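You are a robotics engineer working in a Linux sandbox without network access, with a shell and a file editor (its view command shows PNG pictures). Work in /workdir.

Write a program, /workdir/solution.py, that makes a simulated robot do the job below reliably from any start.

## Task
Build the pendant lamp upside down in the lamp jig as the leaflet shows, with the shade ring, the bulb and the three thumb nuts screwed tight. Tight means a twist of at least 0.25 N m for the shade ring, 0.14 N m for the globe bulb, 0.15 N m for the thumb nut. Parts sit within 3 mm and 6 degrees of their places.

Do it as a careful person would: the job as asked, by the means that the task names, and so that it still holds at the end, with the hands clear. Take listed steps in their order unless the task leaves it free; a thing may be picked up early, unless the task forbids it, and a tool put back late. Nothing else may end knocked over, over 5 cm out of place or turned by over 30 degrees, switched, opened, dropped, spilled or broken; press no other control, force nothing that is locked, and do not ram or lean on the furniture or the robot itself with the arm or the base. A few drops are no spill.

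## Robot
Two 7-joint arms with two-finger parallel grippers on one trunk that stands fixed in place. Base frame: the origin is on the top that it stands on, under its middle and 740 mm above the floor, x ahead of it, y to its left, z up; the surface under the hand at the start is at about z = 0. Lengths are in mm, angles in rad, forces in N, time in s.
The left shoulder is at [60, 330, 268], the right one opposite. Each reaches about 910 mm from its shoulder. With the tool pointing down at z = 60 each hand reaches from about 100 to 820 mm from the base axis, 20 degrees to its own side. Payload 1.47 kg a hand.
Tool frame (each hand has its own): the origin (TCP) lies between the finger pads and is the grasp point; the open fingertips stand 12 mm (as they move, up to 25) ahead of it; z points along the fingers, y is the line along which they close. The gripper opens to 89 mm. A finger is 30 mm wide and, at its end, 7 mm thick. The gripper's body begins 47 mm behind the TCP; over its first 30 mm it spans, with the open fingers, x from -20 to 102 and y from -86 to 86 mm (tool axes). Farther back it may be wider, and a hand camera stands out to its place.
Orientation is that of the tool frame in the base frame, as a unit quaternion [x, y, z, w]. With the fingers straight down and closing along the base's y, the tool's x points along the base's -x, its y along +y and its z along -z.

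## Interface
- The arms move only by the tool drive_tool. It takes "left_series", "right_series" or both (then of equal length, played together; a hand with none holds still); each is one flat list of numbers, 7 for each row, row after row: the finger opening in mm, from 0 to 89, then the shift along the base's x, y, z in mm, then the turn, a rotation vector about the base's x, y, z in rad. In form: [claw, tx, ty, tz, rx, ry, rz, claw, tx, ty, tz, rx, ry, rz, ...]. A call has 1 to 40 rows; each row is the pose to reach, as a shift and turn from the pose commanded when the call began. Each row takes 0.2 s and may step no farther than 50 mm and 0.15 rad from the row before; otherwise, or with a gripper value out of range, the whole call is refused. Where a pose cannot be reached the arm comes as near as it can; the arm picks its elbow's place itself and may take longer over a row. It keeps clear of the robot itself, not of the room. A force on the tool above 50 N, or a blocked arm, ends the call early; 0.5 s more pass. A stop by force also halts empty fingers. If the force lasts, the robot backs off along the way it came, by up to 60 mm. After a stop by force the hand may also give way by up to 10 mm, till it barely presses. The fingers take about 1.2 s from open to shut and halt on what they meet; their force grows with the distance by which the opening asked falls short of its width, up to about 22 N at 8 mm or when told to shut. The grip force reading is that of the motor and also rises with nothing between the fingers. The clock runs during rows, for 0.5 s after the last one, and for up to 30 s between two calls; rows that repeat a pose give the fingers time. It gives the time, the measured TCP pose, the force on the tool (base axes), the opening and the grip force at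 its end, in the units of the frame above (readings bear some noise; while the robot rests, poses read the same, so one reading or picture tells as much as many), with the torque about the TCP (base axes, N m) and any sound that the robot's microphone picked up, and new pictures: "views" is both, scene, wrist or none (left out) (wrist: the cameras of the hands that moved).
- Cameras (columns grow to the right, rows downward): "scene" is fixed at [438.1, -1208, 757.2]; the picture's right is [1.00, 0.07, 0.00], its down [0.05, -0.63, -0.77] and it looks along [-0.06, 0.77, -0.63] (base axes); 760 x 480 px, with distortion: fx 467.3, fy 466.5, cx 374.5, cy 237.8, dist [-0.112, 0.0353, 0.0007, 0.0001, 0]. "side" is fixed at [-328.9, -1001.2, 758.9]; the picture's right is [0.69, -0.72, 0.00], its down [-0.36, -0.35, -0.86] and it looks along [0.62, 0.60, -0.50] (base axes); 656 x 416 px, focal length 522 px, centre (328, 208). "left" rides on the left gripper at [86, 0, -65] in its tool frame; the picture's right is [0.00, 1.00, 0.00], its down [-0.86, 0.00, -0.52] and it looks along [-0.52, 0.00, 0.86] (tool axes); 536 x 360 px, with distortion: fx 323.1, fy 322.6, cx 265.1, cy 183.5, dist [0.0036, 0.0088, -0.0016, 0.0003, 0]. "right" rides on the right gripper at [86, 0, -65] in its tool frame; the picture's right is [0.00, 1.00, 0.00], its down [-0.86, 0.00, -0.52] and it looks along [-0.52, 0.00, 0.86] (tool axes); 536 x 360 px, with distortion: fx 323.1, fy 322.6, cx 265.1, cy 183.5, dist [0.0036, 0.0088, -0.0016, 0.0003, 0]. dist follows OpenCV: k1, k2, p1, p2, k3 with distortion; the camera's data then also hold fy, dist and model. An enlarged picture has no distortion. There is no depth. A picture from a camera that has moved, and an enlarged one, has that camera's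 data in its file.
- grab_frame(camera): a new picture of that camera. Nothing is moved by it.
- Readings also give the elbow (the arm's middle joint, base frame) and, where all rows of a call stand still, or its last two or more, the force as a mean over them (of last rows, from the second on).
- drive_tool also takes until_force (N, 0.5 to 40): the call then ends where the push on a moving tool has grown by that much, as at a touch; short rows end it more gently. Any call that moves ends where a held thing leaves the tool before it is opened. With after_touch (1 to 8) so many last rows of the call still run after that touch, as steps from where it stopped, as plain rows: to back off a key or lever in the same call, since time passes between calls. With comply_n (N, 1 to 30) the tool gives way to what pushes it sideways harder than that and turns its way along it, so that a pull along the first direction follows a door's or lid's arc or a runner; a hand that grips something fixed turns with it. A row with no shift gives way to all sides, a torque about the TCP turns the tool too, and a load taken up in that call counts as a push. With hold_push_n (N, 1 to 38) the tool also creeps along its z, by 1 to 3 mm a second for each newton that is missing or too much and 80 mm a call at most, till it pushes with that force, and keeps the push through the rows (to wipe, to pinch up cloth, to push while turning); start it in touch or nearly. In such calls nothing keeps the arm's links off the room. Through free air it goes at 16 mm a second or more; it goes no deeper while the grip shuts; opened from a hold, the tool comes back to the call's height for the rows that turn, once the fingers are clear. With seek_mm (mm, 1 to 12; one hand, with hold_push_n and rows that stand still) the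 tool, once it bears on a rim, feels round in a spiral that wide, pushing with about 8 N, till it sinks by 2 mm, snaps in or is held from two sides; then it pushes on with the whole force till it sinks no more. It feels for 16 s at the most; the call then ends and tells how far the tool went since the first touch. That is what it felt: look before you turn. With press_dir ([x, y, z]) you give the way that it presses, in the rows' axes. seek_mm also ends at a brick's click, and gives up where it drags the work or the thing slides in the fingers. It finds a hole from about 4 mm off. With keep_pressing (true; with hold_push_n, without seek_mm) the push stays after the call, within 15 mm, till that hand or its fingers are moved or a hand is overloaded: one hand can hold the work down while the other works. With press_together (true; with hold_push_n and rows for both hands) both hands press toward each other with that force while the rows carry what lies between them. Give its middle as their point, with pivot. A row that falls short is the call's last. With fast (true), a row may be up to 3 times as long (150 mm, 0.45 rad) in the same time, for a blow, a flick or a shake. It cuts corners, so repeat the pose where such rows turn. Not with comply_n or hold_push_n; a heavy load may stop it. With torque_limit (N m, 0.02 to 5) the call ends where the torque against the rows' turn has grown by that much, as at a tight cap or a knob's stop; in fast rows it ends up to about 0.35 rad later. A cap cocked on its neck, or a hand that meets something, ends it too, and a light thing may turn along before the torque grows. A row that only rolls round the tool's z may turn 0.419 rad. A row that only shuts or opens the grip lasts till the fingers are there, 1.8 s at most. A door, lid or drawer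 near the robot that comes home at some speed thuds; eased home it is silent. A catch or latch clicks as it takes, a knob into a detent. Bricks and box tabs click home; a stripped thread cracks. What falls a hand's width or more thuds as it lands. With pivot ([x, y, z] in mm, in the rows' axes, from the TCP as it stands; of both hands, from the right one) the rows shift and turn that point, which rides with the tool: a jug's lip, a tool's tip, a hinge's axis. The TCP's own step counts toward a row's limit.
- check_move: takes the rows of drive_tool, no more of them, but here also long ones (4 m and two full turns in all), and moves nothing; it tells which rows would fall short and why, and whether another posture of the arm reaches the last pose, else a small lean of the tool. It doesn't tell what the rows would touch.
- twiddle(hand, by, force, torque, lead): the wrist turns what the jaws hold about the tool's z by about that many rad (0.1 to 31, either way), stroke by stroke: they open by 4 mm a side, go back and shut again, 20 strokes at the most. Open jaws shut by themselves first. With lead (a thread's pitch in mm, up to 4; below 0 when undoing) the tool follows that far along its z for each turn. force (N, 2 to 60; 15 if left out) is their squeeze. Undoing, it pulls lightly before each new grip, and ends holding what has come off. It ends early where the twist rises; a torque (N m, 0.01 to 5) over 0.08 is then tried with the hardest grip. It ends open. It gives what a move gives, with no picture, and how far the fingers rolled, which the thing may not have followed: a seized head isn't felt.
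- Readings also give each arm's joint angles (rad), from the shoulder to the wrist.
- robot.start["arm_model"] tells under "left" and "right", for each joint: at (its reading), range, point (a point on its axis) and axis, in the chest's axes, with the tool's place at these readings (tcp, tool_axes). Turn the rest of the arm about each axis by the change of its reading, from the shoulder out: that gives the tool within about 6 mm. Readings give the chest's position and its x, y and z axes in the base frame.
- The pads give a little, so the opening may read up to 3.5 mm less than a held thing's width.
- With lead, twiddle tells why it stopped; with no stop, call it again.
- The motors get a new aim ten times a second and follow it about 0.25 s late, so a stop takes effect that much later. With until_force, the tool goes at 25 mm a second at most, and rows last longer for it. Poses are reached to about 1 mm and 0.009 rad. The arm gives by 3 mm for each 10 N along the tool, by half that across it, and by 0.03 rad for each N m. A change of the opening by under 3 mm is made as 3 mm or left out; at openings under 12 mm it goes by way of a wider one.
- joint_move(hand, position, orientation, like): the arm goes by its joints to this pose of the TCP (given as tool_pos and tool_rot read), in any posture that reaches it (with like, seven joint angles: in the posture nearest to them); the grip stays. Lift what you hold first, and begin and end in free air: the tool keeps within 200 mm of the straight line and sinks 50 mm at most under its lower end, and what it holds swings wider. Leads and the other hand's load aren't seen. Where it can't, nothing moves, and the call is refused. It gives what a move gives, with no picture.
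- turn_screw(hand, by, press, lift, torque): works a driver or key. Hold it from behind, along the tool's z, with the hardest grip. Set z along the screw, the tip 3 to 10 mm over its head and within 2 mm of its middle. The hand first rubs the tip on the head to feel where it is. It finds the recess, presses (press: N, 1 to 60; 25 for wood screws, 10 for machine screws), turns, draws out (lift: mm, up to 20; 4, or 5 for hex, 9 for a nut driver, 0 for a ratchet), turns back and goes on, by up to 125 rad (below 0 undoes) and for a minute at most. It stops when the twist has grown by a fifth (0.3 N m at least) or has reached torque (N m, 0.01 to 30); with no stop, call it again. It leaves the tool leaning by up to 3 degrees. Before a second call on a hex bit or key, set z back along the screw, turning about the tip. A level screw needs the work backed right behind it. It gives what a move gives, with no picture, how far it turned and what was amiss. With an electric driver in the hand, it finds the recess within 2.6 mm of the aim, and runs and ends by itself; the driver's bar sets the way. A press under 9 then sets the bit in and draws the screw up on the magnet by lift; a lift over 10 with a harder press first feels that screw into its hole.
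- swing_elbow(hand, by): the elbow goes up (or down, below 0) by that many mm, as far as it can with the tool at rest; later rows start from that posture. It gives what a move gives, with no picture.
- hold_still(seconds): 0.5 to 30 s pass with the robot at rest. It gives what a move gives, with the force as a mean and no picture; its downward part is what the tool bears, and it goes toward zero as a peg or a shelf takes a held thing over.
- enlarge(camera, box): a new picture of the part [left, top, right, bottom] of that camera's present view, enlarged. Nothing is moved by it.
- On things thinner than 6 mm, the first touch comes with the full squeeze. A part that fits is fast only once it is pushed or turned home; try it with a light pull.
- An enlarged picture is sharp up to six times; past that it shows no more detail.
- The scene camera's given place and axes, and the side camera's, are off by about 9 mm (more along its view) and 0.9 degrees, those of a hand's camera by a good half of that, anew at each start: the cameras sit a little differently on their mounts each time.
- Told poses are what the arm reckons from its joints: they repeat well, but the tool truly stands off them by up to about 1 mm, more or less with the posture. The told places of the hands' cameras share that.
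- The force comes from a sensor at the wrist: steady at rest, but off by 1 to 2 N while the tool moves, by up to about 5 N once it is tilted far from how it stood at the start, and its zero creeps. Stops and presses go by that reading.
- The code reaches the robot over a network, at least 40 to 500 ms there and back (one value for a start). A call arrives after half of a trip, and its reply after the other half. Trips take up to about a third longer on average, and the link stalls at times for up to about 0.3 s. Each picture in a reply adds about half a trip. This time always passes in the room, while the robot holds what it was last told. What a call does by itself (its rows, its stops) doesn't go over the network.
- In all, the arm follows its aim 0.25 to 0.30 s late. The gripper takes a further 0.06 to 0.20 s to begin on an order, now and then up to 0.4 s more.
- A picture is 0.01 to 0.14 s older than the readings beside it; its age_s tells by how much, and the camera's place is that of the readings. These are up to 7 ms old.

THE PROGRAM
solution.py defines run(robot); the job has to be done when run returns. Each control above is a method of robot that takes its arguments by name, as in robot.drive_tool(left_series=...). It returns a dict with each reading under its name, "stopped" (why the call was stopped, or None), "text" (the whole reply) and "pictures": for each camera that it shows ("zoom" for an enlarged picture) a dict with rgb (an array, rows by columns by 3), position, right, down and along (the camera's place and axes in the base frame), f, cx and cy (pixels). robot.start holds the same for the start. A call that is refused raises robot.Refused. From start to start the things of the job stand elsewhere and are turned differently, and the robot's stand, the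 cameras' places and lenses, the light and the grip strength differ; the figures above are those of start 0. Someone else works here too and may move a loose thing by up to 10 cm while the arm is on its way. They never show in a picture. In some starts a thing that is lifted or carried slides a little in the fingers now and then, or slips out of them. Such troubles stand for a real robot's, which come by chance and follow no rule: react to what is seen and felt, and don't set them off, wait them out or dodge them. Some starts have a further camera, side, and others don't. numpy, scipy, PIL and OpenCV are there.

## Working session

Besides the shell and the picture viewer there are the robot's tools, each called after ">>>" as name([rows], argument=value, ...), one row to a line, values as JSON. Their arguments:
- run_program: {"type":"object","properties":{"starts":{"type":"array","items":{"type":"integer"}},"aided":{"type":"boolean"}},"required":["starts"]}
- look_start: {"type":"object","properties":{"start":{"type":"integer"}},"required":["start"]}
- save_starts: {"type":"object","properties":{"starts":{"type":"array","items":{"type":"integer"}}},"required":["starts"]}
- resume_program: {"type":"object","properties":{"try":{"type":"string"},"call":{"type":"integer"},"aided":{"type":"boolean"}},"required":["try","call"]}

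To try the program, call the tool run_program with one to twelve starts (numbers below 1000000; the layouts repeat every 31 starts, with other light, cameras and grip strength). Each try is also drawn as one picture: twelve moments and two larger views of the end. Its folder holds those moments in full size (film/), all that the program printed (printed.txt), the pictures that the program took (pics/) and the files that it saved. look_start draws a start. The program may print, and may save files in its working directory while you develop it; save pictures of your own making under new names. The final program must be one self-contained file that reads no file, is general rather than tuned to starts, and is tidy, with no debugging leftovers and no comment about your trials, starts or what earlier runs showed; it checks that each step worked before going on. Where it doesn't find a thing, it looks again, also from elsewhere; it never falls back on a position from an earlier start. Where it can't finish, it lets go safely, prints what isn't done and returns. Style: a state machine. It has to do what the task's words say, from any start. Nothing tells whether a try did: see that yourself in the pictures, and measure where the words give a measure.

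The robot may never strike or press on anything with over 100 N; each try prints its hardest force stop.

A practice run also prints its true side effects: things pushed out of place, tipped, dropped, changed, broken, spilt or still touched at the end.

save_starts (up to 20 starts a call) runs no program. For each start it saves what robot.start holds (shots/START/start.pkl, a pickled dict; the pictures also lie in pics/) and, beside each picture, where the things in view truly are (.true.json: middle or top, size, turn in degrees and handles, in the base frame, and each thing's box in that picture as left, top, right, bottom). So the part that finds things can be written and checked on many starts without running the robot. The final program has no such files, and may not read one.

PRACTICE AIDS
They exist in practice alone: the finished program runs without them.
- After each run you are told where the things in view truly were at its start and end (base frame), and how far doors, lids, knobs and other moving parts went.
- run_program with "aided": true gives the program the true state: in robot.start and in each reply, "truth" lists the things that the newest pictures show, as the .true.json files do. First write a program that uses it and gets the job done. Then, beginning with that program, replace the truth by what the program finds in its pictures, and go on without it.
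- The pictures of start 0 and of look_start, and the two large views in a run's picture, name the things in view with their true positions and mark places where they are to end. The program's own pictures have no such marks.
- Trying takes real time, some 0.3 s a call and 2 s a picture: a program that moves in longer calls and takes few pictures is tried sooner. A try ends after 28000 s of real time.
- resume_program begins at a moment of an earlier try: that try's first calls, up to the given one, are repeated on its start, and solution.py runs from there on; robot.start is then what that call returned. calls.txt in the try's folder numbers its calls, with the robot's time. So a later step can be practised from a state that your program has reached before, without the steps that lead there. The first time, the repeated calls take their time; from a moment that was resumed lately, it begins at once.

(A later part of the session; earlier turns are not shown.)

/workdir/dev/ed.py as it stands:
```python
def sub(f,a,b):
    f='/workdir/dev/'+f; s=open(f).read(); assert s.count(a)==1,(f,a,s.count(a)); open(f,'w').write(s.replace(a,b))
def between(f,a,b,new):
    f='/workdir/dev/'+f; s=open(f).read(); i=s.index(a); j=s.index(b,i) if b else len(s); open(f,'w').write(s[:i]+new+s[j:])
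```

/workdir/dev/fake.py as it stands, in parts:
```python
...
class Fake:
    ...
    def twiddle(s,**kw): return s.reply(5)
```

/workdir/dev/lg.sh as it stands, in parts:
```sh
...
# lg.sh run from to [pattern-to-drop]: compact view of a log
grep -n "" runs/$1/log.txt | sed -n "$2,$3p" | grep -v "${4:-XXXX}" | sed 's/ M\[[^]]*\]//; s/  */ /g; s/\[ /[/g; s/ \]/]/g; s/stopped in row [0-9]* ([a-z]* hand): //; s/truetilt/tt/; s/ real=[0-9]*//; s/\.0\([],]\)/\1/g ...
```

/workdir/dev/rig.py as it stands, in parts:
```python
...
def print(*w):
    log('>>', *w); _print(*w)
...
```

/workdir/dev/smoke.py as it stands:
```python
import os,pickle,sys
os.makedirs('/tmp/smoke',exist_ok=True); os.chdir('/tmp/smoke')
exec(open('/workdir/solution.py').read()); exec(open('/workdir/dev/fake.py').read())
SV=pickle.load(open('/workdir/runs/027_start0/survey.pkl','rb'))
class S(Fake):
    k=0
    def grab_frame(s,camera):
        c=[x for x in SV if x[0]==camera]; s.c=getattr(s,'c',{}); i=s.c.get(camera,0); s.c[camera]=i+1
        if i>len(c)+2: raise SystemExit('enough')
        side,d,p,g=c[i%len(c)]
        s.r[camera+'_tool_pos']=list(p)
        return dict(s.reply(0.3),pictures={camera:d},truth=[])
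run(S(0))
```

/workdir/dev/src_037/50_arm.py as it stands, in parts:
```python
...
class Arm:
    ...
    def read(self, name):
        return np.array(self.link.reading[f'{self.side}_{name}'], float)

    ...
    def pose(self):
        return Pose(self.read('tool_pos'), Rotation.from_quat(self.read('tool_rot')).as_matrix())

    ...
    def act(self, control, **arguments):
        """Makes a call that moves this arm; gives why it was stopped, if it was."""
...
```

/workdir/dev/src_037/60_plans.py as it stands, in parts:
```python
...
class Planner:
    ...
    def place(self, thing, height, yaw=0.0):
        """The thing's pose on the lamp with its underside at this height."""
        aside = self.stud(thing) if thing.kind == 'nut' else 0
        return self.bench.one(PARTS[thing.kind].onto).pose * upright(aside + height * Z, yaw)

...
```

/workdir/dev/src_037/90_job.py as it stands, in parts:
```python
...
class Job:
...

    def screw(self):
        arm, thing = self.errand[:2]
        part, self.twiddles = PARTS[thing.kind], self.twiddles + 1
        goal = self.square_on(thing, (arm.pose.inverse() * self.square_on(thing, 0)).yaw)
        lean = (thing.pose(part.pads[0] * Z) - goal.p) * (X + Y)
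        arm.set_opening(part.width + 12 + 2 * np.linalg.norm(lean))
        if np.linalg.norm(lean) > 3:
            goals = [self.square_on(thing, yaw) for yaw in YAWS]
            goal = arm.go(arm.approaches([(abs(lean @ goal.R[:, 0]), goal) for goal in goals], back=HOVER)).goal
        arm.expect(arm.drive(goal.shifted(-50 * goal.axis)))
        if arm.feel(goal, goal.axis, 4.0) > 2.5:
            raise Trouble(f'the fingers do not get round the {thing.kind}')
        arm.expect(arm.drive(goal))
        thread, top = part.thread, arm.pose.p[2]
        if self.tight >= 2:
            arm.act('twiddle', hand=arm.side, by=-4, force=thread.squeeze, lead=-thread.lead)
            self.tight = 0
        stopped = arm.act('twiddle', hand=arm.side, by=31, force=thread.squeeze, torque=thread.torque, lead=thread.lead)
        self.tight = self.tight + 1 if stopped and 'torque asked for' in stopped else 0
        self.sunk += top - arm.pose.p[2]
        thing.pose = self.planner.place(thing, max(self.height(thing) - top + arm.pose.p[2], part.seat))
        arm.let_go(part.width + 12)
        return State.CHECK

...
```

View /workdir/pics/last.png

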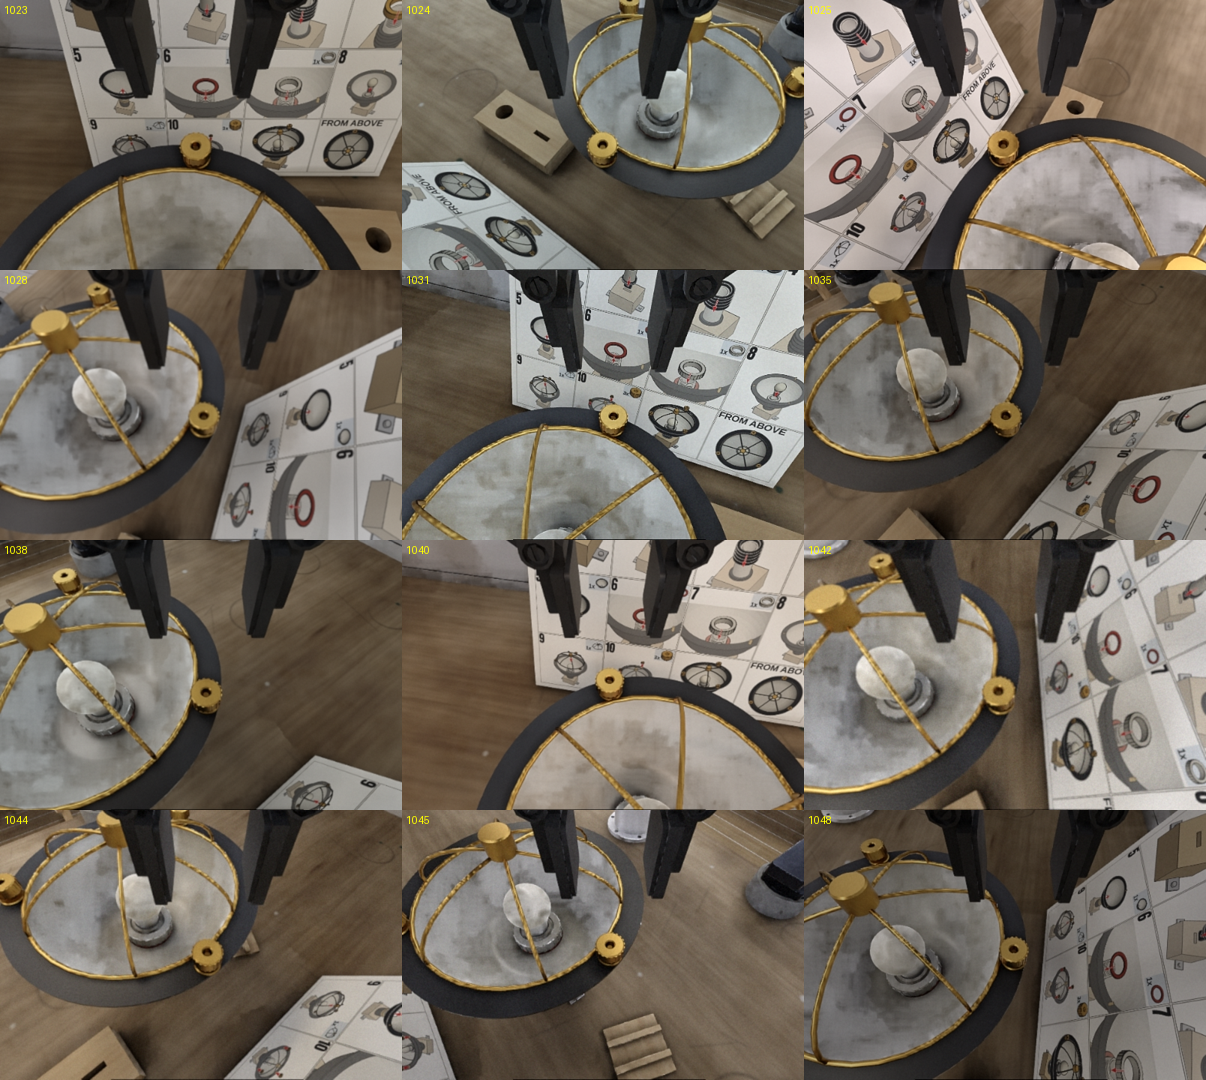

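```bash
cd /workdir; for r in 037_start1044 037_start1031; do n=$(grep -n "twidd" runs/$r/log.txt | tail -3 | head -1 | cut -d: -f1); echo == $r; grep -n "" runs/$r/log.txt | sed -n "$n,\$p" | grep "twidd\|fit\|height\|driveF" | sed 's/  */ /g; s/\[ /[/g; s/ \]/]/g' | cut -c1-200; done; echo; grep -h twidd runs/037_*/log.txt | grep "g3[01]\." | grep "torque asked" | sed 's/.*p\[[^,]*,[^,]*,\([^]]*\)\].*rolled: \([0-9.]*\) . strokes: \([0-9]*\).*/\1:\2:\3/' | tr '\n' ' '
```

```text
== 037_start1044
758: #548 1517.0 twidd l p[515.1,-132.2,207.0] F[0.0,-0.1,0.0] M[0.03,-0.02,-0.01] g31.6 fingers rolled: 15.533 / strokes: 6
763: fit77@551 (0.57, 141) 0.58 moved [-1.6 0.1 0.1] nut [515. -132.3 179.2] tilt 1.3 
764: height nut 3.9
768: #554 1525.5 driveF l p[516.7,-132.7,209.3] F[-0.2,0.5,-0.1] M[-0.06,-0.04,0.0] g37.6 
769: #555 1526.4 driveF l p[516.4,-132.7,207.7] F[-0.1,0.2,0.1] M[-0.01,-0.03,0.0] g37.6 
771: #557 1550.2 twidd l p[516.2,-132.7,207.5] F[0.1,0.1,-0.3] M[0.0,0.0,-0.01] g31.6 fingers rolled: 1.484 / strokes: 3 / stopped: the twist at the wrist rose to the torque asked for
776: fit78@560 (0.59, 141) 0.6 moved [-1.9 -2.3 0.4] nut [514.6 -134.5 179.8] tilt 1.5 
777: height nut 4.2
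782: #564 1562.7 driveF l p[516.2,-132.1,210.6] F[0.4,-0.2,-0.4] M[0.05,0.04,0.01] g39.6 
783: #565 1563.6 driveF l p[516.6,-132.3,207.1] F[0.3,0.0,-0.3] M[0.01,0.02,0.0] g39.6 
785: #567 1590.6 twidd l p[514.8,-134.6,207.2] F[0.3,0.1,-0.6] M[0.01,0.02,0.01] g33.2 fingers rolled: 3.002 / strokes: 4 / stopped: the twist at the wrist rose to the torque asked for
790: fit79@570 (0.58, 142) 0.59 moved [0.7 -0.7 1.5] nut [516.1 -135.3 180.5] tilt 1.2 
791: height nut 3.0
== 037_start1031
744: #533 1410.0 twidd l p[514.8,-134.7,209.9] F[-0.1,0.7,-0.3] M[-0.11,-0.01,-0.01] g31.6 fingers rolled: 15.533 / strokes: 6
749: fit73@536 (0.64, 142) 0.65 moved [-1.6 0.7 0.3] nut [513.6 -133.9 181.6] tilt 1.3 
750: height nut 6.7
754: #539 1418.0 driveF l p[515.2,-134.1,211.4] F[0.1,1.1,-0.3] M[-0.16,0.02,-0.01] g37.6 
755: #540 1418.8 driveF l p[515.0,-134.7,210.0] F[0.0,1.2,-0.3] M[-0.18,0.01,-0.01] g37.6 
757: #542 1441.7 twidd l p[515.0,-135.4,210.1] F[0.2,0.7,-0.4] M[-0.11,0.03,0.0] g32.0 fingers rolled: 1.117 / strokes: 3 / stopped: the twist at the wrist rose to the torque asked for
762: fit74@545 (0.65, 142) 0.66 moved [-0.7 -1.7 -1.1] nut [514. -138.5 180.9] tilt 1.2 
763: height nut 5.8
767: #548 1449.5 driveF l p[514.7,-137.0,211.3] F[-0.1,0.7,-0.2] M[-0.11,-0.01,0.0] g38.0 
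768: #549 1450.3 driveF l p[514.4,-136.8,209.3] F[-0.1,0.7,-0.2] M[-0.11,-0.01,0.0] g38.0 
770: #551 1464.7 twidd l p[514.4,-137.6,208.5] F[0.2,0.8,-0.3] M[-0.13,0.03,-0.01] g32.0 fingers rolled: 0.75 / strokes: 2 / stopped: the twist at the wrist rose to the torque asked for
775: fit75@554 (0.63, 141) 0.65 moved [-1.4 -0.5 0.] nut [513. -137.8 180.2] tilt 0.4 
776: height nut 3.0

208.7:4.276:4 206.5:0.017:2 208.0:2.531:3 207.3:0.017:2 207.5:5.794:4 207.6:4.276:4 208.2:0.017:2 209.4:4.276:4 207.3:0.017:2 208.0:4.276:4 208.8:0.017:2 208.6:0.017:2 209.5:4.73:4 209.9:0.017:2 208.0:3.892:4 205.4:0.017:2 210.5:3.857:4 209.6:2.566:3 209.3:0.017:2 207.9:0.035:2 208.3:0.0:2 208.3:3.979:4 208.6:0.035:2 209.3:2.583:3 208.9:0.035:2 209.0:0.035:2 209.3:0.017:2 207.3:0.017:2 208.1:5.637:4 209.3:0.017:2 206.5:0.035:2 210.2:3.211:4 209.7:0.017:2 209.5:5.69:4 209.1:0.017:2 209.5:0.017:2 208.0:0.017:2 205.9:3.299:4 209.6:0.017:2 207.6:0.96:2 208.0:0.017:2 208.6:4.294:4 207.5:1.484:3 207.7:1.1:3 209.5:0.017:2 206.2:2.601:3 208.1:0.035:2 208.0:0.96:2 209.1:0.017:2 208.6:0.017:2 208.7:0.017:2 208.0:5.637:4 208.6:0.017:2 
```

```bash
cd /workdir; for d in runs/037_*; do echo -n "${d#runs/037_start}: "; awk '/^APPROACH/{k=$5} /^INSERT/{printf " %s:",substr(k,1,4)} /^   lower/{printf "%s",($NF=="ok")?"o":"S"} END{print ""}' $d/log.txt | sed 's/ [a-z]*:oo\b//g'; done; n=$(grep -n "does not go on" runs/037_start1040/log.txt | cut -d: -f1); grep -n "" runs/037_start1040/log.txt | sed -n "$((n-75)),$((n+45))p" | grep "fit\|seat\|lower\|TOUCH\|^[0-9]*:[A-Z]" | sed 's/ M\[[^]]*\]//; s/  */ /g; s/\[ /[/g; s/ \]/]/g; s/stopped in row [0-9]* ([a-z]* hand): //' | cut -c1-130
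```

```text
1023:  nut:SSoo
1024: 
1025:  sock:oSoSoSSoo
1028:  slee:oSSoo ring:oSoo
1031:  nut:SSoo
1035:  coll:oSoSoo
1038: 
1040:  coll:SSoSSoSoSSoS coll:oSSoo
1042: 
1044:  nut:SSoo nut:SSoo
1045: 
1048:  slee:oSoSoo
143:ALIGN t=213.4 real=1002 
146: fit13@119 (0.59, 327) 0.59 moved [-0.4 -0.3 -0.8] collar [404.7 -130.1 171.4] tilt 0.8 
147: seat6@119 [(0.55, 208)] moved [1.1 2.2 0.5] socket [406.1 -128.1 15.3] tilt 0.0 yaw -90.1
149: fit14@121 (0.6, 326) 0.6 moved [0.1 0. 0.1] collar [406. -128.7 139.3] tilt 0.1 
150: seat7@121 [(0.4, 304)] moved [2.1 2.7 -0.9] socket [407.1 -127.5 13.9] tilt 0.0 yaw -90.1
151:INSERT t=217.3 real=1029 
153: #123 221.6 driveF l p[407.2,-128.0,138.7] F[-0.1,-0.9,-0.1] g56.4 TOUCH
154: #124 223.1 driveF l p[406.6,-128.3,138.0] F[-0.9,-0.9,0.8] g56.4 TOUCH
155: fit15@125 (0.6, 327) 0.6 moved [0.1 0.1 0.2] collar [406.4 -128.5 115.2] tilt 0.4 
156: lower 98.0 [0. 0. 0.] 0 height 101.4 SHORT
159: #128 227.7 driveF l p[408.3,-127.3,139.3] F[-0.4,0.2,1.1] g56.4 TOUCH
160: #129 229.6 driveF l p[408.4,-127.3,139.3] F[0.0,-0.4,1.2] g56.4 TOUCH
161: fit16@130 (0.59, 325) 0.59 moved [0. 0.1 0.1] collar [408.2 -127.4 116.5] tilt 0.5 
162: lower 98.0 [0.9 0.8 0.] 0 height 102.8 SHORT
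166: fit17@134 (0.55, 327) 0.55 moved [-0. -0. -0.1] collar [405.8 -128. 111.6] tilt 0.2 
167: lower 98.0 [-0.9 -0.8 0.] 0 height 97.8 ok
169: #136 239.6 driveF l p[406.7,-128.8,117.0] F[-0.1,-0.3,0.4] g56.4 TOUCH
170: fit18@137 (0.58, 225) 0.57 moved [0.2 0.1 0.1] collar [406.7 -128.7 94.2] tilt 0.3 
171: lower 65 [-0.9 -0.8 0.] 0 height 80.5 SHORT
174: #140 245.1 driveF l p[406.8,-126.4,139.5] F[-0.2,0.0,0.9] g56.4 TOUCH
175: #141 246.6 driveF l p[407.0,-126.7,139.5] F[-0.1,-0.1,1.1] g56.4 TOUCH
176: fit19@142 (0.59, 326) 0.59 moved [-0.1 -0.1 -0.] collar [406.9 -126.6 116.7] tilt 0.3 
177: lower 98.0 [-0.3 1.2 0.] 0 height 102.9 SHORT
181: fit20@146 (0.55, 327) 0.55 moved [-0.1 -0.1 -0.2] collar [406.3 -128.6 112.] tilt 0.2 
182: lower 98.0 [0.3 -1.2 0.] 0 height 98.2 ok
184: #148 256.3 driveF l p[406.7,-129.3,117.2] F[-1.6,-0.6,0.4] g56.4 TOUCH
185: fit21@149 (0.55, 228) 0.55 moved [0.1 0.2 0.3] collar [406.6 -129.1 94.5] tilt 0.3 
186: lower 65 [0.3 -1.2 0.] 0 height 80.7 SHORT
189: #152 262.3 driveF l p[406.2,-127.9,137.4] F[-0.2,-0.7,-0.4] g56.4 TOUCH
191: fit22@154 (0.55, 325) 0.55 moved [0. -0.1 -0.] collar [406. -127.3 113.1] tilt 0.1 
192: lower 98.0 [-1.2 0.3 0.] 0 height 99.3 ok
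194: #156 268.8 driveF l p[406.0,-128.0,117.1] F[-0.6,-0.9,1.4] g56.4 TOUCH
195: fit23@157 (0.59, 227) 0.59 moved [0.2 0.2 0.2] collar [406.2 -127.7 94.5] tilt 0.1 
196: lower 65 [-1.2 0.3 0.] 0 height 80.6 SHORT
199: #160 274.1 driveF l p[407.4,-128.6,138.9] F[-1.1,-0.8,0.5] g56.4 TOUCH
200: #161 275.6 driveF l p[407.8,-128.9,139.0] F[-2.1,-0.9,1.1] g56.4 TOUCH
201: fit24@162 (0.59, 326) 0.59 moved [-0.2 -0.2 -0.2] collar [407.7 -128.9 116.1] tilt 0.3 
202: lower 98.0 [1.2 -0.3 0.] 0 height 102.4 SHORT
205: #165 280.4 driveF l p[406.6,-128.1,138.1] F[-0.6,-1.1,0.9] g56.4 TOUCH
207: fit25@167 (0.55, 317) 0.55 moved [-0. 0. -0.] collar [406.6 -126.9 112.4] tilt 0.4 
208: lower 98.0 [0. 0. 0.] 0 height 98.7 ok
210: #169 286.9 driveF l p[406.9,-128.6,117.0] F[-1.2,-0.9,0.9] g56.4 TOUCH
211: fit26@170 (0.58, 219) 0.58 moved [0.3 0.2 0.3] collar [407. -128.2 94.4] tilt 0.3 
212: lower 65 [0. 0. 0.] 0 height 80.6 SHORT
215:RECOVER t=289.0 real=1478 
218:ALIGN t=290.8 real=1486 
220: fit27@175 (0.58, 327) 0.58 moved [-0.3 -0.3 -0.4] collar [406.7 -127.4 169.7] tilt 0.5 
221: seat8@175 [(0.54, 196)] moved [1.9 2.5 0.7] socket [406.9 -127.8 15.5] tilt 0.0 yaw -90.1
223: fit28@177 (0.59, 327) 0.59 moved [-0. -0.1 -0.] collar [406.1 -128.4 140.] tilt 0.2 
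224: seat9@177 [(0.41, 284)] moved [1.9 2.6 1.4] socket [406.9 -127.7 16.2] tilt 0.0 yaw -90.1
225:INSERT t=293.3 real=1504 
228: fit29@180 (0.6, 325) 0.6 moved [0. 0.1 0.1] collar [406.9 -127.7 115.] tilt 0.2 
229: lower 98.0 [0. 0. 0.] 0 height 98.9 ok
231: #182 303.1 driveF l p[406.4,-128.5,117.0] F[-1.0,-0.8,0.7] g56.4 TOUCH
232: #183 304.4 driveF l p[406.4,-128.5,117.0] F[-0.5,-0.4,0.9] g56.4 TOUCH
233: fit30@184 (0.62, 209) 0.61 moved [0.3 0.3 0.3] collar [406.7 -128.1 94.4] tilt 0.2 
234: lower 65 [0. 0. 0.] 0 height 78.3 SHORT
237: #187 310.4 driveF l p[408.2,-126.5,139.3] F[0.2,-0.3,0.8] g56.4 TOUCH
238: #188 312.0 driveF l p[408.3,-126.6,139.3] F[0.0,-0.3,0.8] g56.4 TOUCH
239: fit31@189 (0.58, 326) 0.58 moved [-0.2 -0.1 -0.2] collar [408.3 -126.5 116.6] tilt 0.5 
240: lower 98.0 [1.4 1.4 0.] 0 height 100.5 SHORT
245: fit32@194 (0.61, 326) 0.61 moved [-0.1 -0.1 -0.1] collar [405.2 -129.1 113.9] tilt 0.2 
246: lower 98.0 [-1.4 -1.4 0.] 0 height 97.8 ok
249: fit33@197 (0.61, 173) 0.61 moved [0.2 0.2 0.2] collar [405.4 -129. 82.8] tilt 0.2 
250: lower 65 [-1.4 -1.4 0.] 0 height 66.7 ok
254:CHECK t=327.4 real=1703 
255: seat10@200 [(0.55, 209)] moved [0.7 1.6 0.2] socket [405.7 -128.7 14.9] tilt 0.0 yaw -90.1
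256: fit34@200 (0.57, 249) 0.57 moved [-0.5 -0.5 -0.1] collar [405.2 -129.2 81.5] tilt 0.4 
258:PLAN t=327.4 real=1706 
259:APPROACH t=327.4 real=1707 left washer spot=[180. 1.4 0.]
```

```bash
cd /workdir/dev; python3 - <<'EOF'
exec(open('/workdir/dev/ed.py').read())
between('src/90_job.py',"        thread, top = part.thread, arm.pose.p[2]\n","        self.sunk += top","""        top = arm.pose.p[2]
        self.tighten(arm, part.thread)
""")
sub('src/90_job.py',"""    def screw(self):
""",'''    def tighten(self, arm, thread):
        """Turns what is between the fingers, and counts the stops at full torque that come at one and the same place.
        What has been felt to be tight already has jammed short of its seat, and is first undone a little."""
        if self.tight >= 2:
            arm.act('twiddle', hand=arm.side, by=-4, force=thread.squeeze, lead=-thread.lead)
            self.tight = 0
        stopped = arm.act('twiddle', hand=arm.side, by=31, force=thread.squeeze, torque=thread.torque, lead=thread.lead)
        if stopped and 'torque asked for' in stopped:
            self.tight = self.tight + 1 if abs(arm.link.reading['fingers rolled']) < 0.5 else 1
        else:
            self.tight = 0

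    def screw(self):
''')
EOF
grep -n "fingers rolled" fake.py dry.py smoke.py; grep -n -A24 "def screw" src/90_job.py; cat src/10_geometry.py | head -150
```

```text
328:    def screw(self):
329-        arm, thing = self.errand[:2]
330-        part, self.twiddles = PARTS[thing.kind], self.twiddles + 1
331-        goal = self.square_on(thing, (arm.pose.inverse() * self.square_on(thing, 0)).yaw)
332-        lean = (thing.pose(part.pads[0] * Z) - goal.p) * (X + Y)
333-        arm.set_opening(part.width + 12 + 2 * np.linalg.norm(lean))
334-        if np.linalg.norm(lean) > 3:
335-            goals = [self.square_on(thing, yaw) for yaw in YAWS]
336-            goal = arm.go(arm.approaches([(abs(lean @ goal.R[:, 0]), goal) for goal in goals], back=HOVER)).goal
337-        arm.expect(arm.drive(goal.shifted(-50 * goal.axis)))
338-        if arm.feel(goal, goal.axis, 4.0) > 2.5:
339-            raise Trouble(f'the fingers do not get round the {thing.kind}')
340-        arm.expect(arm.drive(goal))
341-        top = arm.pose.p[2]
342-        self.tighten(arm, part.thread)
343-        self.sunk += top - arm.pose.p[2]
344-        thing.pose = self.planner.place(thing, max(self.height(thing) - top + arm.pose.p[2], part.seat))
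345-        arm.let_go(part.width + 12)
346-        return State.CHECK
347-
348-    # -- trouble and the end
349-
350-    def recover(self):
351-        """Backs off, and takes up the work where that is safe."""
352-        if self.failed in (State.SURVEY, State.SEARCH, State.PLAN):
from collections import Counter, defaultdict
from contextlib import contextmanager, suppress
from enum import Enum, auto
from functools import cache, cached_property
from itertools import chain, islice, product
from typing import NamedTuple

import cv2
import numpy as np
from scipy import ndimage
from scipy.optimize import least_squares
from scipy.spatial.transform import Rotation

cv2.setNumThreads(1)

# ---------------------------------------------------------------------------
# Geometry (mm, rad)
# ---------------------------------------------------------------------------

X, Y, Z = np.eye(3)
DOWN = np.diag([-1.0, 1.0, -1.0])


def unit(v):
    v = np.asarray(v, float)
    return v / np.maximum(np.linalg.norm(v, axis=-1, keepdims=True), 1e-12)


def turn(vector):
    return Rotation.from_rotvec(vector).as_matrix()


def turn_vector(matrix):
    return Rotation.from_matrix(matrix).as_rotvec()


def swing(a, b):
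    """The smallest rotation that takes direction a to direction b."""
    return turn(unit(np.cross(a, b) + 1e-9 * X) * angle_between(a, b))


def angle_between(a, b):
    return float(np.arccos(np.clip(unit(a) @ unit(b), -1, 1)))


def wrap(angle, period=2 * np.pi):
    return (angle + period / 2) % period - period / 2


def heading(angle):
    angle = np.asarray(angle, float)
    return np.stack([np.cos(angle), np.sin(angle), 0 * angle], -1)


def flat_distance(a, b):
    return float(np.hypot(a[0] - b[0], a[1] - b[1]))


class Pose:
    def __init__(self, p=(0, 0, 0), R=np.eye(3)):
        self.p, self.R = np.array(p, float), np.array(R, float)

    def __mul__(self, other):
        return Pose(self.R @ other.p + self.p, self.R @ other.R)

    def __call__(self, points):
        return np.asarray(points, float) @ self.R.T + self.p

    def inverse(self):
        return Pose(-self.R.T @ self.p, self.R.T)

    def shifted(self, by):
        return Pose(self.p + by, self.R)

    def turned(self, rotation, about=None):
        about = self.p if about is None else about
        return Pose(about + rotation @ (self.p - about), rotation @ self.R)

    @property
    def axis(self):
        return self.R[:, 2]

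    @property
    def yaw(self):
        return float(np.arctan2(self.R[1, 0], self.R[0, 0]))

    @property
    def tilt(self):
        return angle_between(self.axis, Z)


def upright(p, yaw=0.0):
    return Pose(p, turn(Z * yaw))


def tool_down(p, yaw):
    return Pose(p, turn(Z * yaw) @ DOWN)


# ---------------------------------------------------------------------------
# Solids: each gives a signed distance and the edges that an eye may see
# ---------------------------------------------------------------------------

NOTHING = np.zeros((0, 3))


def around(count):
    return np.linspace(0, 2 * np.pi, count, endpoint=False)


class Lathe:
    """A solid of revolution about z. Rims are (r, z) circles that show; walls are (r, z) lines whose outlines show."""

    def __init__(self, profile, rims=(), walls=(), at=(0, 0, 0), opaque=True):
        profile, self.rims, self.at = np.array(profile, float), rims, np.array(at, float)
        self.walls = [pair for line in walls for pair in zip(line, line[1:])]
        self.bulky, self.opaque, self.cell = True, opaque, 0.25
        self.low, self.high = np.array([0.0, profile[:, 1].min() - 4]), profile.max(0) + 4
        mask = np.zeros(np.ceil((self.high - self.low) / self.cell).astype(int)[::-1] + 1, np.uint8)
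        cv2.fillPoly(mask, [np.round((profile - self.low) / self.cell * 16).astype(np.int32)], 1, shift=4)
        outside, inside = (cv2.distanceTransform(m, cv2.DIST_L2, 5) for m in (1 - mask, mask))
        self.grid = (outside - np.maximum(inside - 1, 0)) * self.cell
        spokes = heading(around(8 + int(self.high[0] / 8)))
        corners = cv2.approxPolyDP(cv2.convexHull(profile.astype(np.float32)), 1.5, True)[:, 0]
        self.hull = np.vstack([r * spokes + z * Z for r, z in corners if r > 0.25 * (self.high[0] - 4)]) + self.at

    def distance(self, points):
        points = points - self.at
        rz = np.stack([np.hypot(points[..., 0], points[..., 1]), points[..., 2]], -1)
        near = np.clip(rz, self.low, self.high)
        index = np.round((near - self.low) / self.cell).astype(int)
        return self.grid[index[..., 1], index[..., 0]] + np.linalg.norm(rz - near, axis=-1)

    def edges(self, eye):
        eye = eye - self.at
        points, tangents = [NOTHING], [NOTHING]
        for r, z in self.rims:
            angles = around(int(np.clip(3 * r, 24, 120)))
            points.append(r * heading(angles) + z * Z)
            tangents.append(heading(angles + np.pi / 2))
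        reach, bearing = np.hypot(eye[0], eye[1]), np.arctan2(eye[1], eye[0])
        for (r0, z0), (r1, z1) in self.walls:
            dr, dz = r1 - r0, z1 - z0
            cosine = (r0 + dr * (eye[2] - z0) / dz) / max(reach, 1e-6)
            if abs(cosine) < 1:
                count = max(1, int(np.hypot(dr, dz) / 1.5))
                t = (np.arange(count)[:, None] + 0.5) / count
                for out in heading(bearing + np.arccos(cosine) * np.array([1, -1])):
                    points.append((r0 + t * dr) * out + (z0 + t * dz) * Z)
                    tangents.append(np.tile(unit(dr * out + dz * Z), (count, 1)))
```

```bash
cd /workdir; grep -rn "fingers rolled" runs/0[12]*/printed.txt | head -5 | cut -c1-400; grep -n "rolled" dev/*.py | head; grep -n -A8 "def twiddle" dev/fake.py dev/dry.py dev/smoke.py; sed -n 150,267p dev/src/10_geometry.py
```

```text
dev/t1.py:8:        t=time.time();q=c.postures(np.array(p),R);q=c.rolled(q,R);print(h,p,len(q),time.time()-t);print(np.c_[q,c.forward(q)[2][:,3]][::3])
dev/t2.py:8:    qq=L.chain.rolled(q,tool_down((0,0,0),yaw).R); print(z,yaw,L.room(qq,mind_other=False)[1],L.room(qq)[1])
dev/fake.py:27:    def twiddle(s,**kw): return s.reply(5)
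--
dev/dry.py:11:    def twiddle(s,hand,**kw):
dev/dry.py-12-        t=s.job.errand.thing; d=s.job.height(t)-PARTS[t.kind].seat
dev/dry.py-13-        Fake.drive_tool(s,**{hand+'_series':[PARTS[t.kind].width+8,0,0,-d,0,0,0]})
dev/dry.py-14-        return dict(s.reply(30),stopped='rose to the torque asked for')
dev/dry.py-15-Arm.look=lambda self:None
dev/dry.py-16-Scout.sight=lambda *a:True; Scout.sight_load=lambda *a:None; Scout.sight_seat=lambda s,*a:s.planner.square_up()
dev/dry.py-17-def sp(self,t,p):
dev/dry.py-18-    P=PARTS[t.kind]; rel=self.planner.place(t,0).inverse()*t.pose
dev/dry.py-19-    if rel.p[2]<P.seat: t.pose=self.planner.place(t,P.seat,rel.yaw)
                    tangents.append(np.tile(unit(dr * out + dz * Z), (count, 1)))
        return np.vstack(points) + self.at, np.vstack(tangents)


class Ball:
    bulky = opaque = True

    def __init__(self, at, radius):
        self.at, self.radius = np.array(at, float), radius
        self.hull = self.at + radius * unit([d for d in np.array(list(np.ndindex(3, 3, 3))) - 1 if d.any()])

    def distance(self, points):
        return np.linalg.norm(points - self.at, axis=-1) - self.radius

    def edges(self, eye):
        sight, sine = unit(eye - self.at), self.radius / np.linalg.norm(eye - self.at)
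        ring = heading(around(80)) @ swing(Z, sight).T
        return self.at + self.radius * (sine * sight + np.sqrt(1 - sine ** 2) * ring), np.cross(sight, ring)


class Slab:
    """A box; shows is 'all', 'top' (the edges of its upper face) or None. One that is not solid is a slot."""

    def __init__(self, low, high, shows=None, pose=Pose(), solid=True):
        self.low, self.high = np.minimum(low, high).astype(float), np.maximum(low, high).astype(float)
        self.shows, self.pose, self.bulky, self.opaque = shows, pose, solid, solid
        self.hull = pose(self.low + (self.high - self.low) * np.array(list(np.ndindex(2, 2, 2))))

    def distance(self, points):
        d = np.abs((points - self.pose.p) @ self.pose.R - (self.low + self.high) / 2) - (self.high - self.low) / 2
        return np.linalg.norm(np.maximum(d, 0), axis=-1) + np.minimum(d.max(-1), 0)

    def edges(self, eye):
        points, tangents = [NOTHING], [NOTHING]
        size = self.high - self.low
        for axis in range(3) if self.shows else ():
            count = int(np.clip(size[axis] / 1.5, 2, 30))
            for corner in np.ndindex(2, 2, 2):
                if not corner[axis] and (self.shows == 'all' or corner[2]):
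                    steps = np.outer((np.arange(count) + 0.75) / (count + 0.5), np.eye(3)[axis])
                    points.append(self.low + size * (corner + steps))
                    tangents.append(np.tile(np.eye(3)[axis], (count, 1)))
        return self.pose(np.vstack(points)), np.vstack(tangents) @ self.pose.R.T


class Plate:
    """A convex outline of (x, z) corners, that thick along y, with a round hole (z, radius) through it."""
    bulky = opaque = True

    def __init__(self, corners, thickness, hole):
        self.corners, self.half, self.hole = np.array(corners, float) @ [X, Z], thickness / 2, hole
        self.ends = np.roll(self.corners, -1, 0)
        self.normals = unit(np.cross(Y, self.ends - self.corners))
        self.hull = np.vstack([self.corners + side * self.half * Y for side in (1, -1)])

    def distance(self, points):
        outline = (points @ self.normals.T - (self.corners * self.normals).sum(1)).max(-1)
        hole = self.hole[1] - np.hypot(points[..., 0], points[..., 2] - self.hole[0])
        return np.max([outline, hole, np.abs(points[..., 1]) - self.half], 0)

    def edges(self, eye):
        ring, lines = heading(around(30))[:, [0, 2, 1]], []
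        faces = [side for side in (1, -1) if side * eye[1] - self.half > 0.04 * np.linalg.norm(eye)]
        points = [self.hole[1] * ring + self.hole[0] * Z + side * self.half * Y for side in faces]
        tangents = [np.cross(Y, ring)] * len(faces)
        for a, b, normal in zip(self.corners, self.ends, self.normals):
            facing = normal @ (eye - a) > 0
            lines += [(a + side * self.half * Y, b + side * self.half * Y) for side in (1, -1) if facing or side in faces]
            lines += [(end - self.half * Y, end + self.half * Y) for end in (a, b) if facing]
        for a, b in lines:
            count = int(np.linalg.norm(b - a) / 1.3)
            points.append(np.linspace(a, b, count + 2)[1:-1])
            tangents.append(np.tile(unit(b - a), (count, 1)))
        return np.vstack(points), np.vstack(tangents)


class Wire:
    """A thin rod through these points; it shows, but hides nothing."""
    bulky = opaque = False
    hull = NOTHING

    def __init__(self, points, radius):
        self.points, self.tangents, self.radius = (points[1:] + points[:-1]) / 2, unit(np.diff(points, axis=0)), radius

    def edges(self, eye):
        aside = self.radius * unit(np.cross(self.tangents, eye - self.points))
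        return np.vstack([self.points + aside, self.points - aside]), np.vstack([self.tangents] * 2)


class Shape:
    """Several solids; the hands keep off them by a further margin."""

    def __init__(self, *solids, margin=0.0):
        self.solids, self.margin = solids, margin
        self.hull = np.vstack([solid.hull for solid in solids])
        self.middle = (self.hull.min(0) + self.hull.max(0)) / 2
        self.extent = np.linalg.norm(self.hull - self.middle, axis=1).max() + 2
        self.large = self.extent > 100

    def distance(self, points, to_sight=False):
        return np.min([solid.distance(points) for solid in self.solids
                       if (solid.opaque if to_sight else solid.bulky)], 0) - self.margin * (not to_sight)

    def edges(self, eye):
        points, tangents = zip(*(solid.edges(eye) for solid in self.solids))
        return np.vstack(points), np.vstack(tangents)


class Thing:
    def __init__(self, kind, pose, shape=None):
        self.kind, self.pose, self.shape = kind, pose, shape or SHAPES[kind]

    @property
    def middle(self):
        return self.pose(self.shape.middle)

    def distance(self, points, to_sight=False):
        return self.shape.distance((points - self.pose.p) @ self.pose.R, to_sight)
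```

```bash
cd /workdir; grep -rln "rolled" runs/0[012]*/ 2>/dev/null | head; grep -rh "rolled" runs/0[12]*/printed.txt runs/0[12]*/log.txt 2>/dev/null | head -4 | cut -c1-500; grep -rn "keys\|for k in r\|r.items" dev/e*.py dev/x.py | head -5 | cut -c1-250; grep -h -A22 "twiddle" runs/019*/printed.txt | head -40 | cut -c1-300
```

```text
runs/008_start0/solution.py
runs/009_start0/solution.py
runs/010_start0/solution.py
runs/011_start0/solution.py
runs/012_start0/solution.py
runs/013_start0/solution.py
runs/014_start0/solution.py
runs/015_start0/solution.py
runs/016_start0/solution.py
runs/017_start0/solution.py
  #70 305.9 twidd l p[404.6,-130.3,126.4] F[-0.5,0.3,0.0] M[-0.05,-0.05,0.03] g69.9/0.1 {'by': 20, 'force': 20, 'torque': 0.4, 'lead': 3} fingers rolled: 19.373 / strokes: 7
  #72 351.0 twidd l p[404.6,-131.0,125.3] F[-0.6,0.1,-0.2] M[0.0,-0.07,0.03] g69.9/0.1 {'by': 20, 'force': 20, 'torque': 0.4, 'lead': 3} fingers rolled: 6.423 / strokes: 5 / stopped: the twist at the wrist rose to the torque asked for
  #62 246.8 twidd l p[405.6,-130.6,127.0] F[-0.9,0.3,0.2] M[-0.05,-0.13,0.03] g55.9/0.0 {'by': 30, 'force': 20, 'torque': 0.38, 'lead': 3} fingers rolled: 0.646 / strokes: 2 / stopped: the twist at the wrist rose to the torque asked for
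  #92 358.2 twidd l p[405.3,-129.2,180.4] F[-0.9,-0.1,-0.2] M[0.02,-0.12,0.03] g68.1/0.1 {'by': 30, 'force': 15, 'torque': 0.21, 'lead': 3} fingers rolled: 20.42 / strokes: 7
dev/e10.py:4:    for k in range(4):
dev/e10.py:10:    for k in range(8):
dev/e11.py:8:    for k in range(3):
dev/e11.py:20:    for k in range(3):
dev/e13.py:33:                j.left.link.call('drive_tool',**{a.side+'_series':[float(v) for k in range(1,5) for v in (w+6,*(d*k),0,0,0)]}); a.load=None; a.opening=w+6; a.steady=a.pose
```

```bash
cd /workdir; cat > solution.py <<'EOF'
def run(robot):
    r = robot.twiddle(hand='right', by=0.5, force=15, torque=0.22, lead=1.25)
    print({k: (type(v).__name__, v) for k, v in r.items() if not k.startswith(('left_', 'right_', 'chest', 'text', 'truth'))})
EOF
cat dev/src/20_picture.py dev/src/25_mount.py
```

```text
# ---------------------------------------------------------------------------
# Pictures and the fitting of edges
# ---------------------------------------------------------------------------

PITCH = np.radians(31.15)
NOMINAL_MOUNT = Pose((86.25, 0, -64.6), [[0, -np.cos(PITCH), -np.sin(PITCH)], [1, 0, 0],
                                         [0, -np.sin(PITCH), np.cos(PITCH)]])


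def ramp(value, low, high):
    return np.clip((value - low) / (high - low), 0, 1)


class Picture:
    """A picture from a hand's camera, freed of its distortion; the eye tells the mount and the table's tones."""

    def __init__(self, data, tool_place, opening, eye):
        self.matrix = np.array([[data['f'], 0, data['cx']], [0, data.get('fy', data['f']), data['cy']], [0, 0, 1]], float)
        rgb = np.ascontiguousarray(np.asarray(data['rgb'])[..., :3])
        self.size = np.array(rgb.shape[1::-1])
        maps = cv2.initUndistortRectifyMap(self.matrix, np.array(data.get('dist', np.zeros(5)), float), None, self.matrix,
                                           rgb.shape[1::-1], cv2.CV_32FC1)
        self.rgb = cv2.remap(rgb, *maps, cv2.INTER_CUBIC, borderMode=cv2.BORDER_REPLICATE)
        axes = turn(turn_vector(np.column_stack([data['right'], data['down'], data['along']])))
        self.tool, self.opening, self.eye = Pose(tool_place, axes @ NOMINAL_MOUNT.R.T), opening, eye
        self.fingers = Thing('fingers', self.tool, Shape(*finger_solids(opening)))

    @cached_property
    def camera(self):
        return self.tool * self.eye.mount

    def project(self, points, camera=None):
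        camera = camera or self.camera
        v = (np.asarray(points, float) - camera.p) @ camera.R @ self.matrix.T
        return np.clip(v[..., :2] / np.maximum(v[..., 2:], 1e-3), -9999, 9999)

    def contains(self, uv, border=2):
        return np.all((uv >= border) & (uv <= self.size - 1 - border), -1)

    @cached_property
    def tones(self):
        """Brightness and two colour contrasts, on a logarithmic scale."""
        r, g, b = np.log(cv2.GaussianBlur(self.rgb.astype(np.float32), (0, 0), 0.6) + 14).transpose(2, 0, 1)
        return np.dstack([(r + g + b) / 3, 1.2 * (r - g), 0.6 * (r + g) - 1.2 * b])

    @cached_property
    def colours(self):
        """How far each pixel is of each colour, as against the table top."""
        light, red, yellow = (self.tones - self.eye.table).transpose(2, 0, 1)
        grey, gold = ramp(-red - yellow, 0.12, 0.28), ramp(yellow, 0.14, 0.32) * ramp(-red, -0.35, -0.2)
        return {'white': grey * ramp(light, -0.25, 0.15), 'black': grey * ramp(-light, 0.05, 0.3), 'gold': gold,
                'red': ramp(red, 0.2, 0.45), 'wood': (1 - grey) * (1 - gold) * ramp(light, -0.1, 0.3)}

    def outline(self, points):
        """1 within the outline of the convex body with these corners."""
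        corners = cv2.convexHull(np.round(self.project(points) * 8).astype(np.int32))
        return cv2.fillConvexPoly(np.zeros(self.rgb.shape[:2], np.float32), corners, 1, shift=3)

    @cached_property
    def unhidden(self):
        """1 where the fingers leave the view free."""
        hidden = np.max([self.outline(self.tool(solid.hull)) for solid in self.fingers.shape.solids], 0)
        return cv2.erode(1 - hidden, np.ones((7, 7)))

    def sees(self, points, things):
        """Which points lie in the picture and are hidden neither by these things nor by the fingers."""
        seen = self.contains(self.project(points), 4) & ((points - self.camera.p) @ self.camera.axis > 20)
        rays = unit(self.camera.p - points)
        for thing in [*things, self.fingers]:
            along = ((thing.middle - points) * rays).sum(1)
            half = thing.shape.extent ** 2 - ((thing.middle - points) ** 2).sum(1) + along ** 2
            half = np.sqrt(np.maximum(half, 0))
            t, end = np.maximum(along - half, 0.8), np.minimum(along + half, np.linalg.norm(self.camera.p - points, axis=1))
            slack = 1.0 if thing is self.fingers else -0.3
            for _ in range(60):
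                live = np.flatnonzero(seen & (t < end))
                if not len(live):
                    break
                free = thing.distance(points[live] + t[live, None] * rays[live], True) - slack
                seen[live[free < 0]] = False
                t[live] += np.maximum(free, 1.0)
        return seen


def sample(image, uv):
    uv = np.asarray(uv, np.float32)
    return cv2.remap(image, uv[..., 0], uv[..., 1], cv2.INTER_LINEAR, borderMode=cv2.BORDER_REPLICATE)


class Freedom:
    """The ways in which a pose is in doubt: spreads of shifts (mm) and turns (rad) in the axes of a frame."""

    def __init__(self, frame, shifts, turns=(0, 0, 0)):
        spreads = np.array([*shifts, *turns], float)
        self.pivot = frame.p
        self.twists = (np.kron(np.eye(2), frame.R.T) * spreads[:, None])[spreads > 0]

    def moved(self, pose, amounts):
        twist = amounts @ self.twists
        return pose.turned(turn(twist[3:]), self.pivot).shifted(twist[:3])


STEP = 0.5


def edge_evidence(picture, thing, poses, others, reach):
    """For each visible edge point of the thing at poses[0]: how much the picture looks like an edge at offsets
    across it, and by how many pixels each of the further poses moves it."""
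    local, tangents = thing.shape.edges(poses[0].inverse()(picture.camera.p))
    seen = picture.sees(poses[0](local), [Thing(thing.kind, poses[0], thing.shape), *others])
    offsets = np.arange(-reach - 1, reach + 1.1, STEP)
    if not seen.any():
        return np.zeros((0, len(offsets) - 4)), np.zeros((0, len(poses) - 1))
    local, tangents = local[seen], tangents[seen]
    uv = picture.project(poses[0](local))
    along = unit(picture.project(poses[0](local + 0.1 * tangents)) - uv)
    across = along[:, ::-1] * (1, -1)
    lines = uv[:, None] + offsets[:, None] * across[:, None]
    tones = sum(sample(picture.tones, lines + k * along[:, None]) for k in (-1.2, 0, 1.2)) / 3
    slope = np.linalg.norm(tones[:, 3:-1] - tones[:, 1:-3], axis=-1)
    evidence = slope / (ndimage.maximum_filter1d(slope, 9, axis=1) + 0.06)
    moves = [((picture.project(pose(local)) - uv) * across).sum(1) for pose in poses[1:]]
    return evidence ** 2, np.column_stack(moves)


def fit(thing, pictures, freedom, others=()):
    """The pose within the freedom at which the thing's edges show best, how well they do, and how many were seen."""
    count = len(freedom.twists)
    amounts, spread = np.zeros(count), np.eye(count)
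    random = np.random.default_rng(0)
    others = [other for other in others if other is not thing]
    for reach in (40, 8, 4):
        poses = [freedom.moved(thing.pose, amounts + 0.02 * way) for way in np.vstack([np.zeros(count), np.eye(count)])]
        evidence, moves = (np.vstack(part) for part in zip(*(edge_evidence(p, thing, poses, others, reach) for p in pictures)))
        if len(evidence) < 12:
            return thing.pose, 0.0, len(evidence)
        moves, rows, centre = moves / 0.02, np.arange(len(evidence)), amounts
        mean_square = moves.T @ moves / len(moves)
        for width in {40: (16, 9, 5, 3), 8: (2.5, 1.4, 0.8), 4: (0.6, 0.3, 0.15)}[reach]:
            spread = np.linalg.cholesky(np.linalg.inv(mean_square / width ** 2 + np.eye(count) * max(0.5, 2 / width)))
            widest = np.sqrt(np.diag(spread.T @ mean_square @ spread)).max()
            smooth = ndimage.gaussian_filter1d(evidence, max(0.3, 0.1 * widest * min(count, 4) ** 0.5) / STEP, axis=1)
            smooth /= np.sqrt(np.maximum(smooth.max(1, keepdims=True), 0.3))
            tries = amounts + np.vstack([np.zeros(count), random.standard_normal((250 * count, count)) @ spread.T])
            index = np.clip(((tries - centre) @ moves.T + reach) / STEP, 0, evidence.shape[1] - 1.001)
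            low = index.astype(int)
            scores = (smooth[rows, low] * (1 + low - index) + smooth[rows, low + 1] * (index - low)).mean(1)
            scores -= 0.5 * (tries ** 2).sum(1) / (1.5 * len(rows) + 60)
            amounts = tries[np.argsort(-scores)[:1 if width > 1 else 6]].mean(0)
    index = np.round(((amounts - centre) @ moves.T + reach) / STEP).astype(int).clip(0, evidence.shape[1] - 1)
    return freedom.moved(thing.pose, amounts), float(ndimage.maximum_filter1d(evidence, 3, axis=1)[rows, index].mean()), len(rows)


# ---------------------------------------------------------------------------
# Where a hand's camera truly sits, from the outline of its own fingers
# ---------------------------------------------------------------------------

FINGER_LINES = [((15.5, 2.8, 10.37), (15.5, 6.3, 10.37), 5, Z), ((15.5, 7.31, 8.37), (15.5, 7.31, -2.63), 14, Y),
                ((7.68, 14.14, -9), (7.68, 14.14, -26), 28, Y), ((12, -0.06, 10.97), (-11, -0.06, 10.97), 20, Z),
                ((-14.54, -0.06, 6), (-14.54, -0.06, -18), 28, -X)]


def camera_mount(pictures):
    """The camera's pose in the tool frame, from several pictures taken with the fingers wide open."""
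    lens, rows = pictures[0], []
    for side, (start, end, count, outward) in product((1, -1), FINGER_LINES):
        line = np.linspace(start, end, count) + Y * lens.opening / 2
        rows += [np.array([point, unit(line[-1] - line[0]), outward]) * (1, side, 1) for point in line]
    points, tangents, outwards = np.transpose(rows, (1, 0, 2))
    grey = cv2.GaussianBlur(np.mean([p.rgb.mean(2) for p in pictures], 0).astype(np.float32), (0, 0), 0.7)

    def mount(x):
        return Pose(NOMINAL_MOUNT.p + 5 * x[:3], turn(0.008 * x[3:6]) @ NOMINAL_MOUNT.R)

    def pixels(x, places=points):
        return lens.project(places, mount(x))

    def normals(x):
        across = unit(pixels(x, points + 0.1 * tangents) - pixels(x))[:, ::-1] * (1, -1)
        return across * np.sign((across * (pixels(x, points + 0.1 * outwards) - pixels(x))).sum(1, keepdims=True))

    def slopes(x, reach):
        offsets = np.arange(-reach, reach + 0.01, 0.25)
        lines = pixels(x)[:, None] + offsets[:, None] * normals(x)[:, None]
        return offsets, np.gradient(sample(grey, lines), axis=1) * lens.contains(lines, 3)

    x, random = np.zeros(7), np.random.default_rng(0)
    for blur, spread in ((10, 2.0), (7, 1.2), (5, 0.8), (3, 0.4), (2, 0.2)):
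        moves = np.array([pixels(x + way) - pixels(x) for way in np.eye(7)])
        tries = spread * random.standard_normal((4000, 7)) * (1, 1, 1.5, 0.5, 0.5, 0.5, 0)
        uv, across = pixels(x) + np.tensordot(tries, moves, 1), blur * normals(x)
        shades = cv2.GaussianBlur(np.log(grey + 14), (0, 0), blur / 2)
        contrast = (sample(shades, uv + across) - sample(shades, uv - across)).sum(1)
        x = x + tries[np.argsort(-contrast)[:8]].mean(0)
    for reach in (6, 4, 3, 3):
        offsets, slope = slopes(x, reach)
        weights = np.maximum(slope - 0.6 * slope.max(1, keepdims=True), 0) + 1e-9
        across, clear = normals(x), (slope.max(1) > 0.8) & lens.contains(pixels(x), 5)
        found = pixels(x) + across * (weights @ offsets / weights.sum(1))[:, None]
        x = least_squares(lambda x: np.append((((pixels(x) - found) * across).sum(1) + 0.3 * x[6])[clear] / 0.2, x),
                          x, loss='soft_l1').x
    return mount(x)


class Eye:
    """What is known of a hand's camera."""

    def __init__(self):
        self.mount, self.table = NOMINAL_MOUNT, None

    def calibrate(self, pictures):
        self.mount = camera_mount(pictures)
        self.table = np.median(np.vstack([p.tones[p.unhidden > 0][::11] for p in pictures]), 0)
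```

>>> run_program(starts=[0], aided=true)

```text
start 0: the program ran to its end; ended at 3 s after 1 calls; force stops 0; side effects: none; picture: runs/038_start0/film.png
truly, at the start (base frame, mm): lamp socket middle [387.0, -407.0, 51.0], turned -43.0 degrees; neck sleeve middle [492.0, -92.0, 16.0], turned -145.0 degrees; brass collar middle [132.0, -182.0, 6.0], turned -63.0 degrees; dome shade middle [530.0, 261.0, 47.0], turned -130.0 degrees; heat washer middle [384.0, -11.0, 17.0], turned -72.0 degrees; wire guard middle [572.0, -631.0, 34.0], turned 39.0 degrees; shade ring middle [241.0, 95.0, 7.0], turned -123.0 degrees; globe bulb middle [311.0, -187.0, 20.0], turned 36.0 degrees; thumb nut middle [345.0, -131.0, 8.0], turned 23.0 degrees; thumb nut middle [319.0, -385.0, 8.0], turned 21.0 degrees; thumb nut middle [483.0, -176.0, 8.0], turned 51.0 degrees; socket block middle [485.0, -310.0, 19.0], turned -90.0 degrees; washer rest middle [384.0, -11.0, 8.0], turned -72.0 degrees; lamp leaflet middle [663.0, -188.0, 133.0], turned -87.0 degrees
truly, at the end (base frame, mm): lamp socket middle [387.0, -407.0, 51.0], turned -43.0 degrees; neck sleeve middle [492.0, -92.0, 16.0], turned -145.0 degrees; brass collar middle [132.0, -182.0, 6.0], turned -63.0 degrees; dome shade middle [530.0, 261.0, 47.0], turned -130.0 degrees; heat washer middle [384.0, -11.0, 17.0], turned -72.0 degrees; wire guard middle [572.0, -631.0, 34.0], turned 39.0 degrees; shade ring middle [241.0, 95.0, 7.0], turned -123.0 degrees; globe bulb middle [311.0, -187.0, 20.0], turned 36.0 degrees; thumb nut middle [345.0, -131.0, 8.0], turned 23.0 degrees; thumb nut middle [319.0, -385.0, 8.0], turned 21.0 degrees; thumb nut middle [483.0, -176.0, 8.0], turned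 51.0 degrees; socket block middle [485.0, -310.0, 19.0], turned -90.0 degrees; washer rest middle [384.0, -11.0, 8.0], turned -72.0 degrees; lamp leaflet middle [663.0, -188.0, 133.0], turned -87.0 degrees
{'stopped': ('str', 'the jaws are shut, and hold nothing'), 'time': ('float', 3.3), 'fingers rolled': ('float', 0.0), 'strokes': ('int', 0), 'pictures': ('dict', {})}
```

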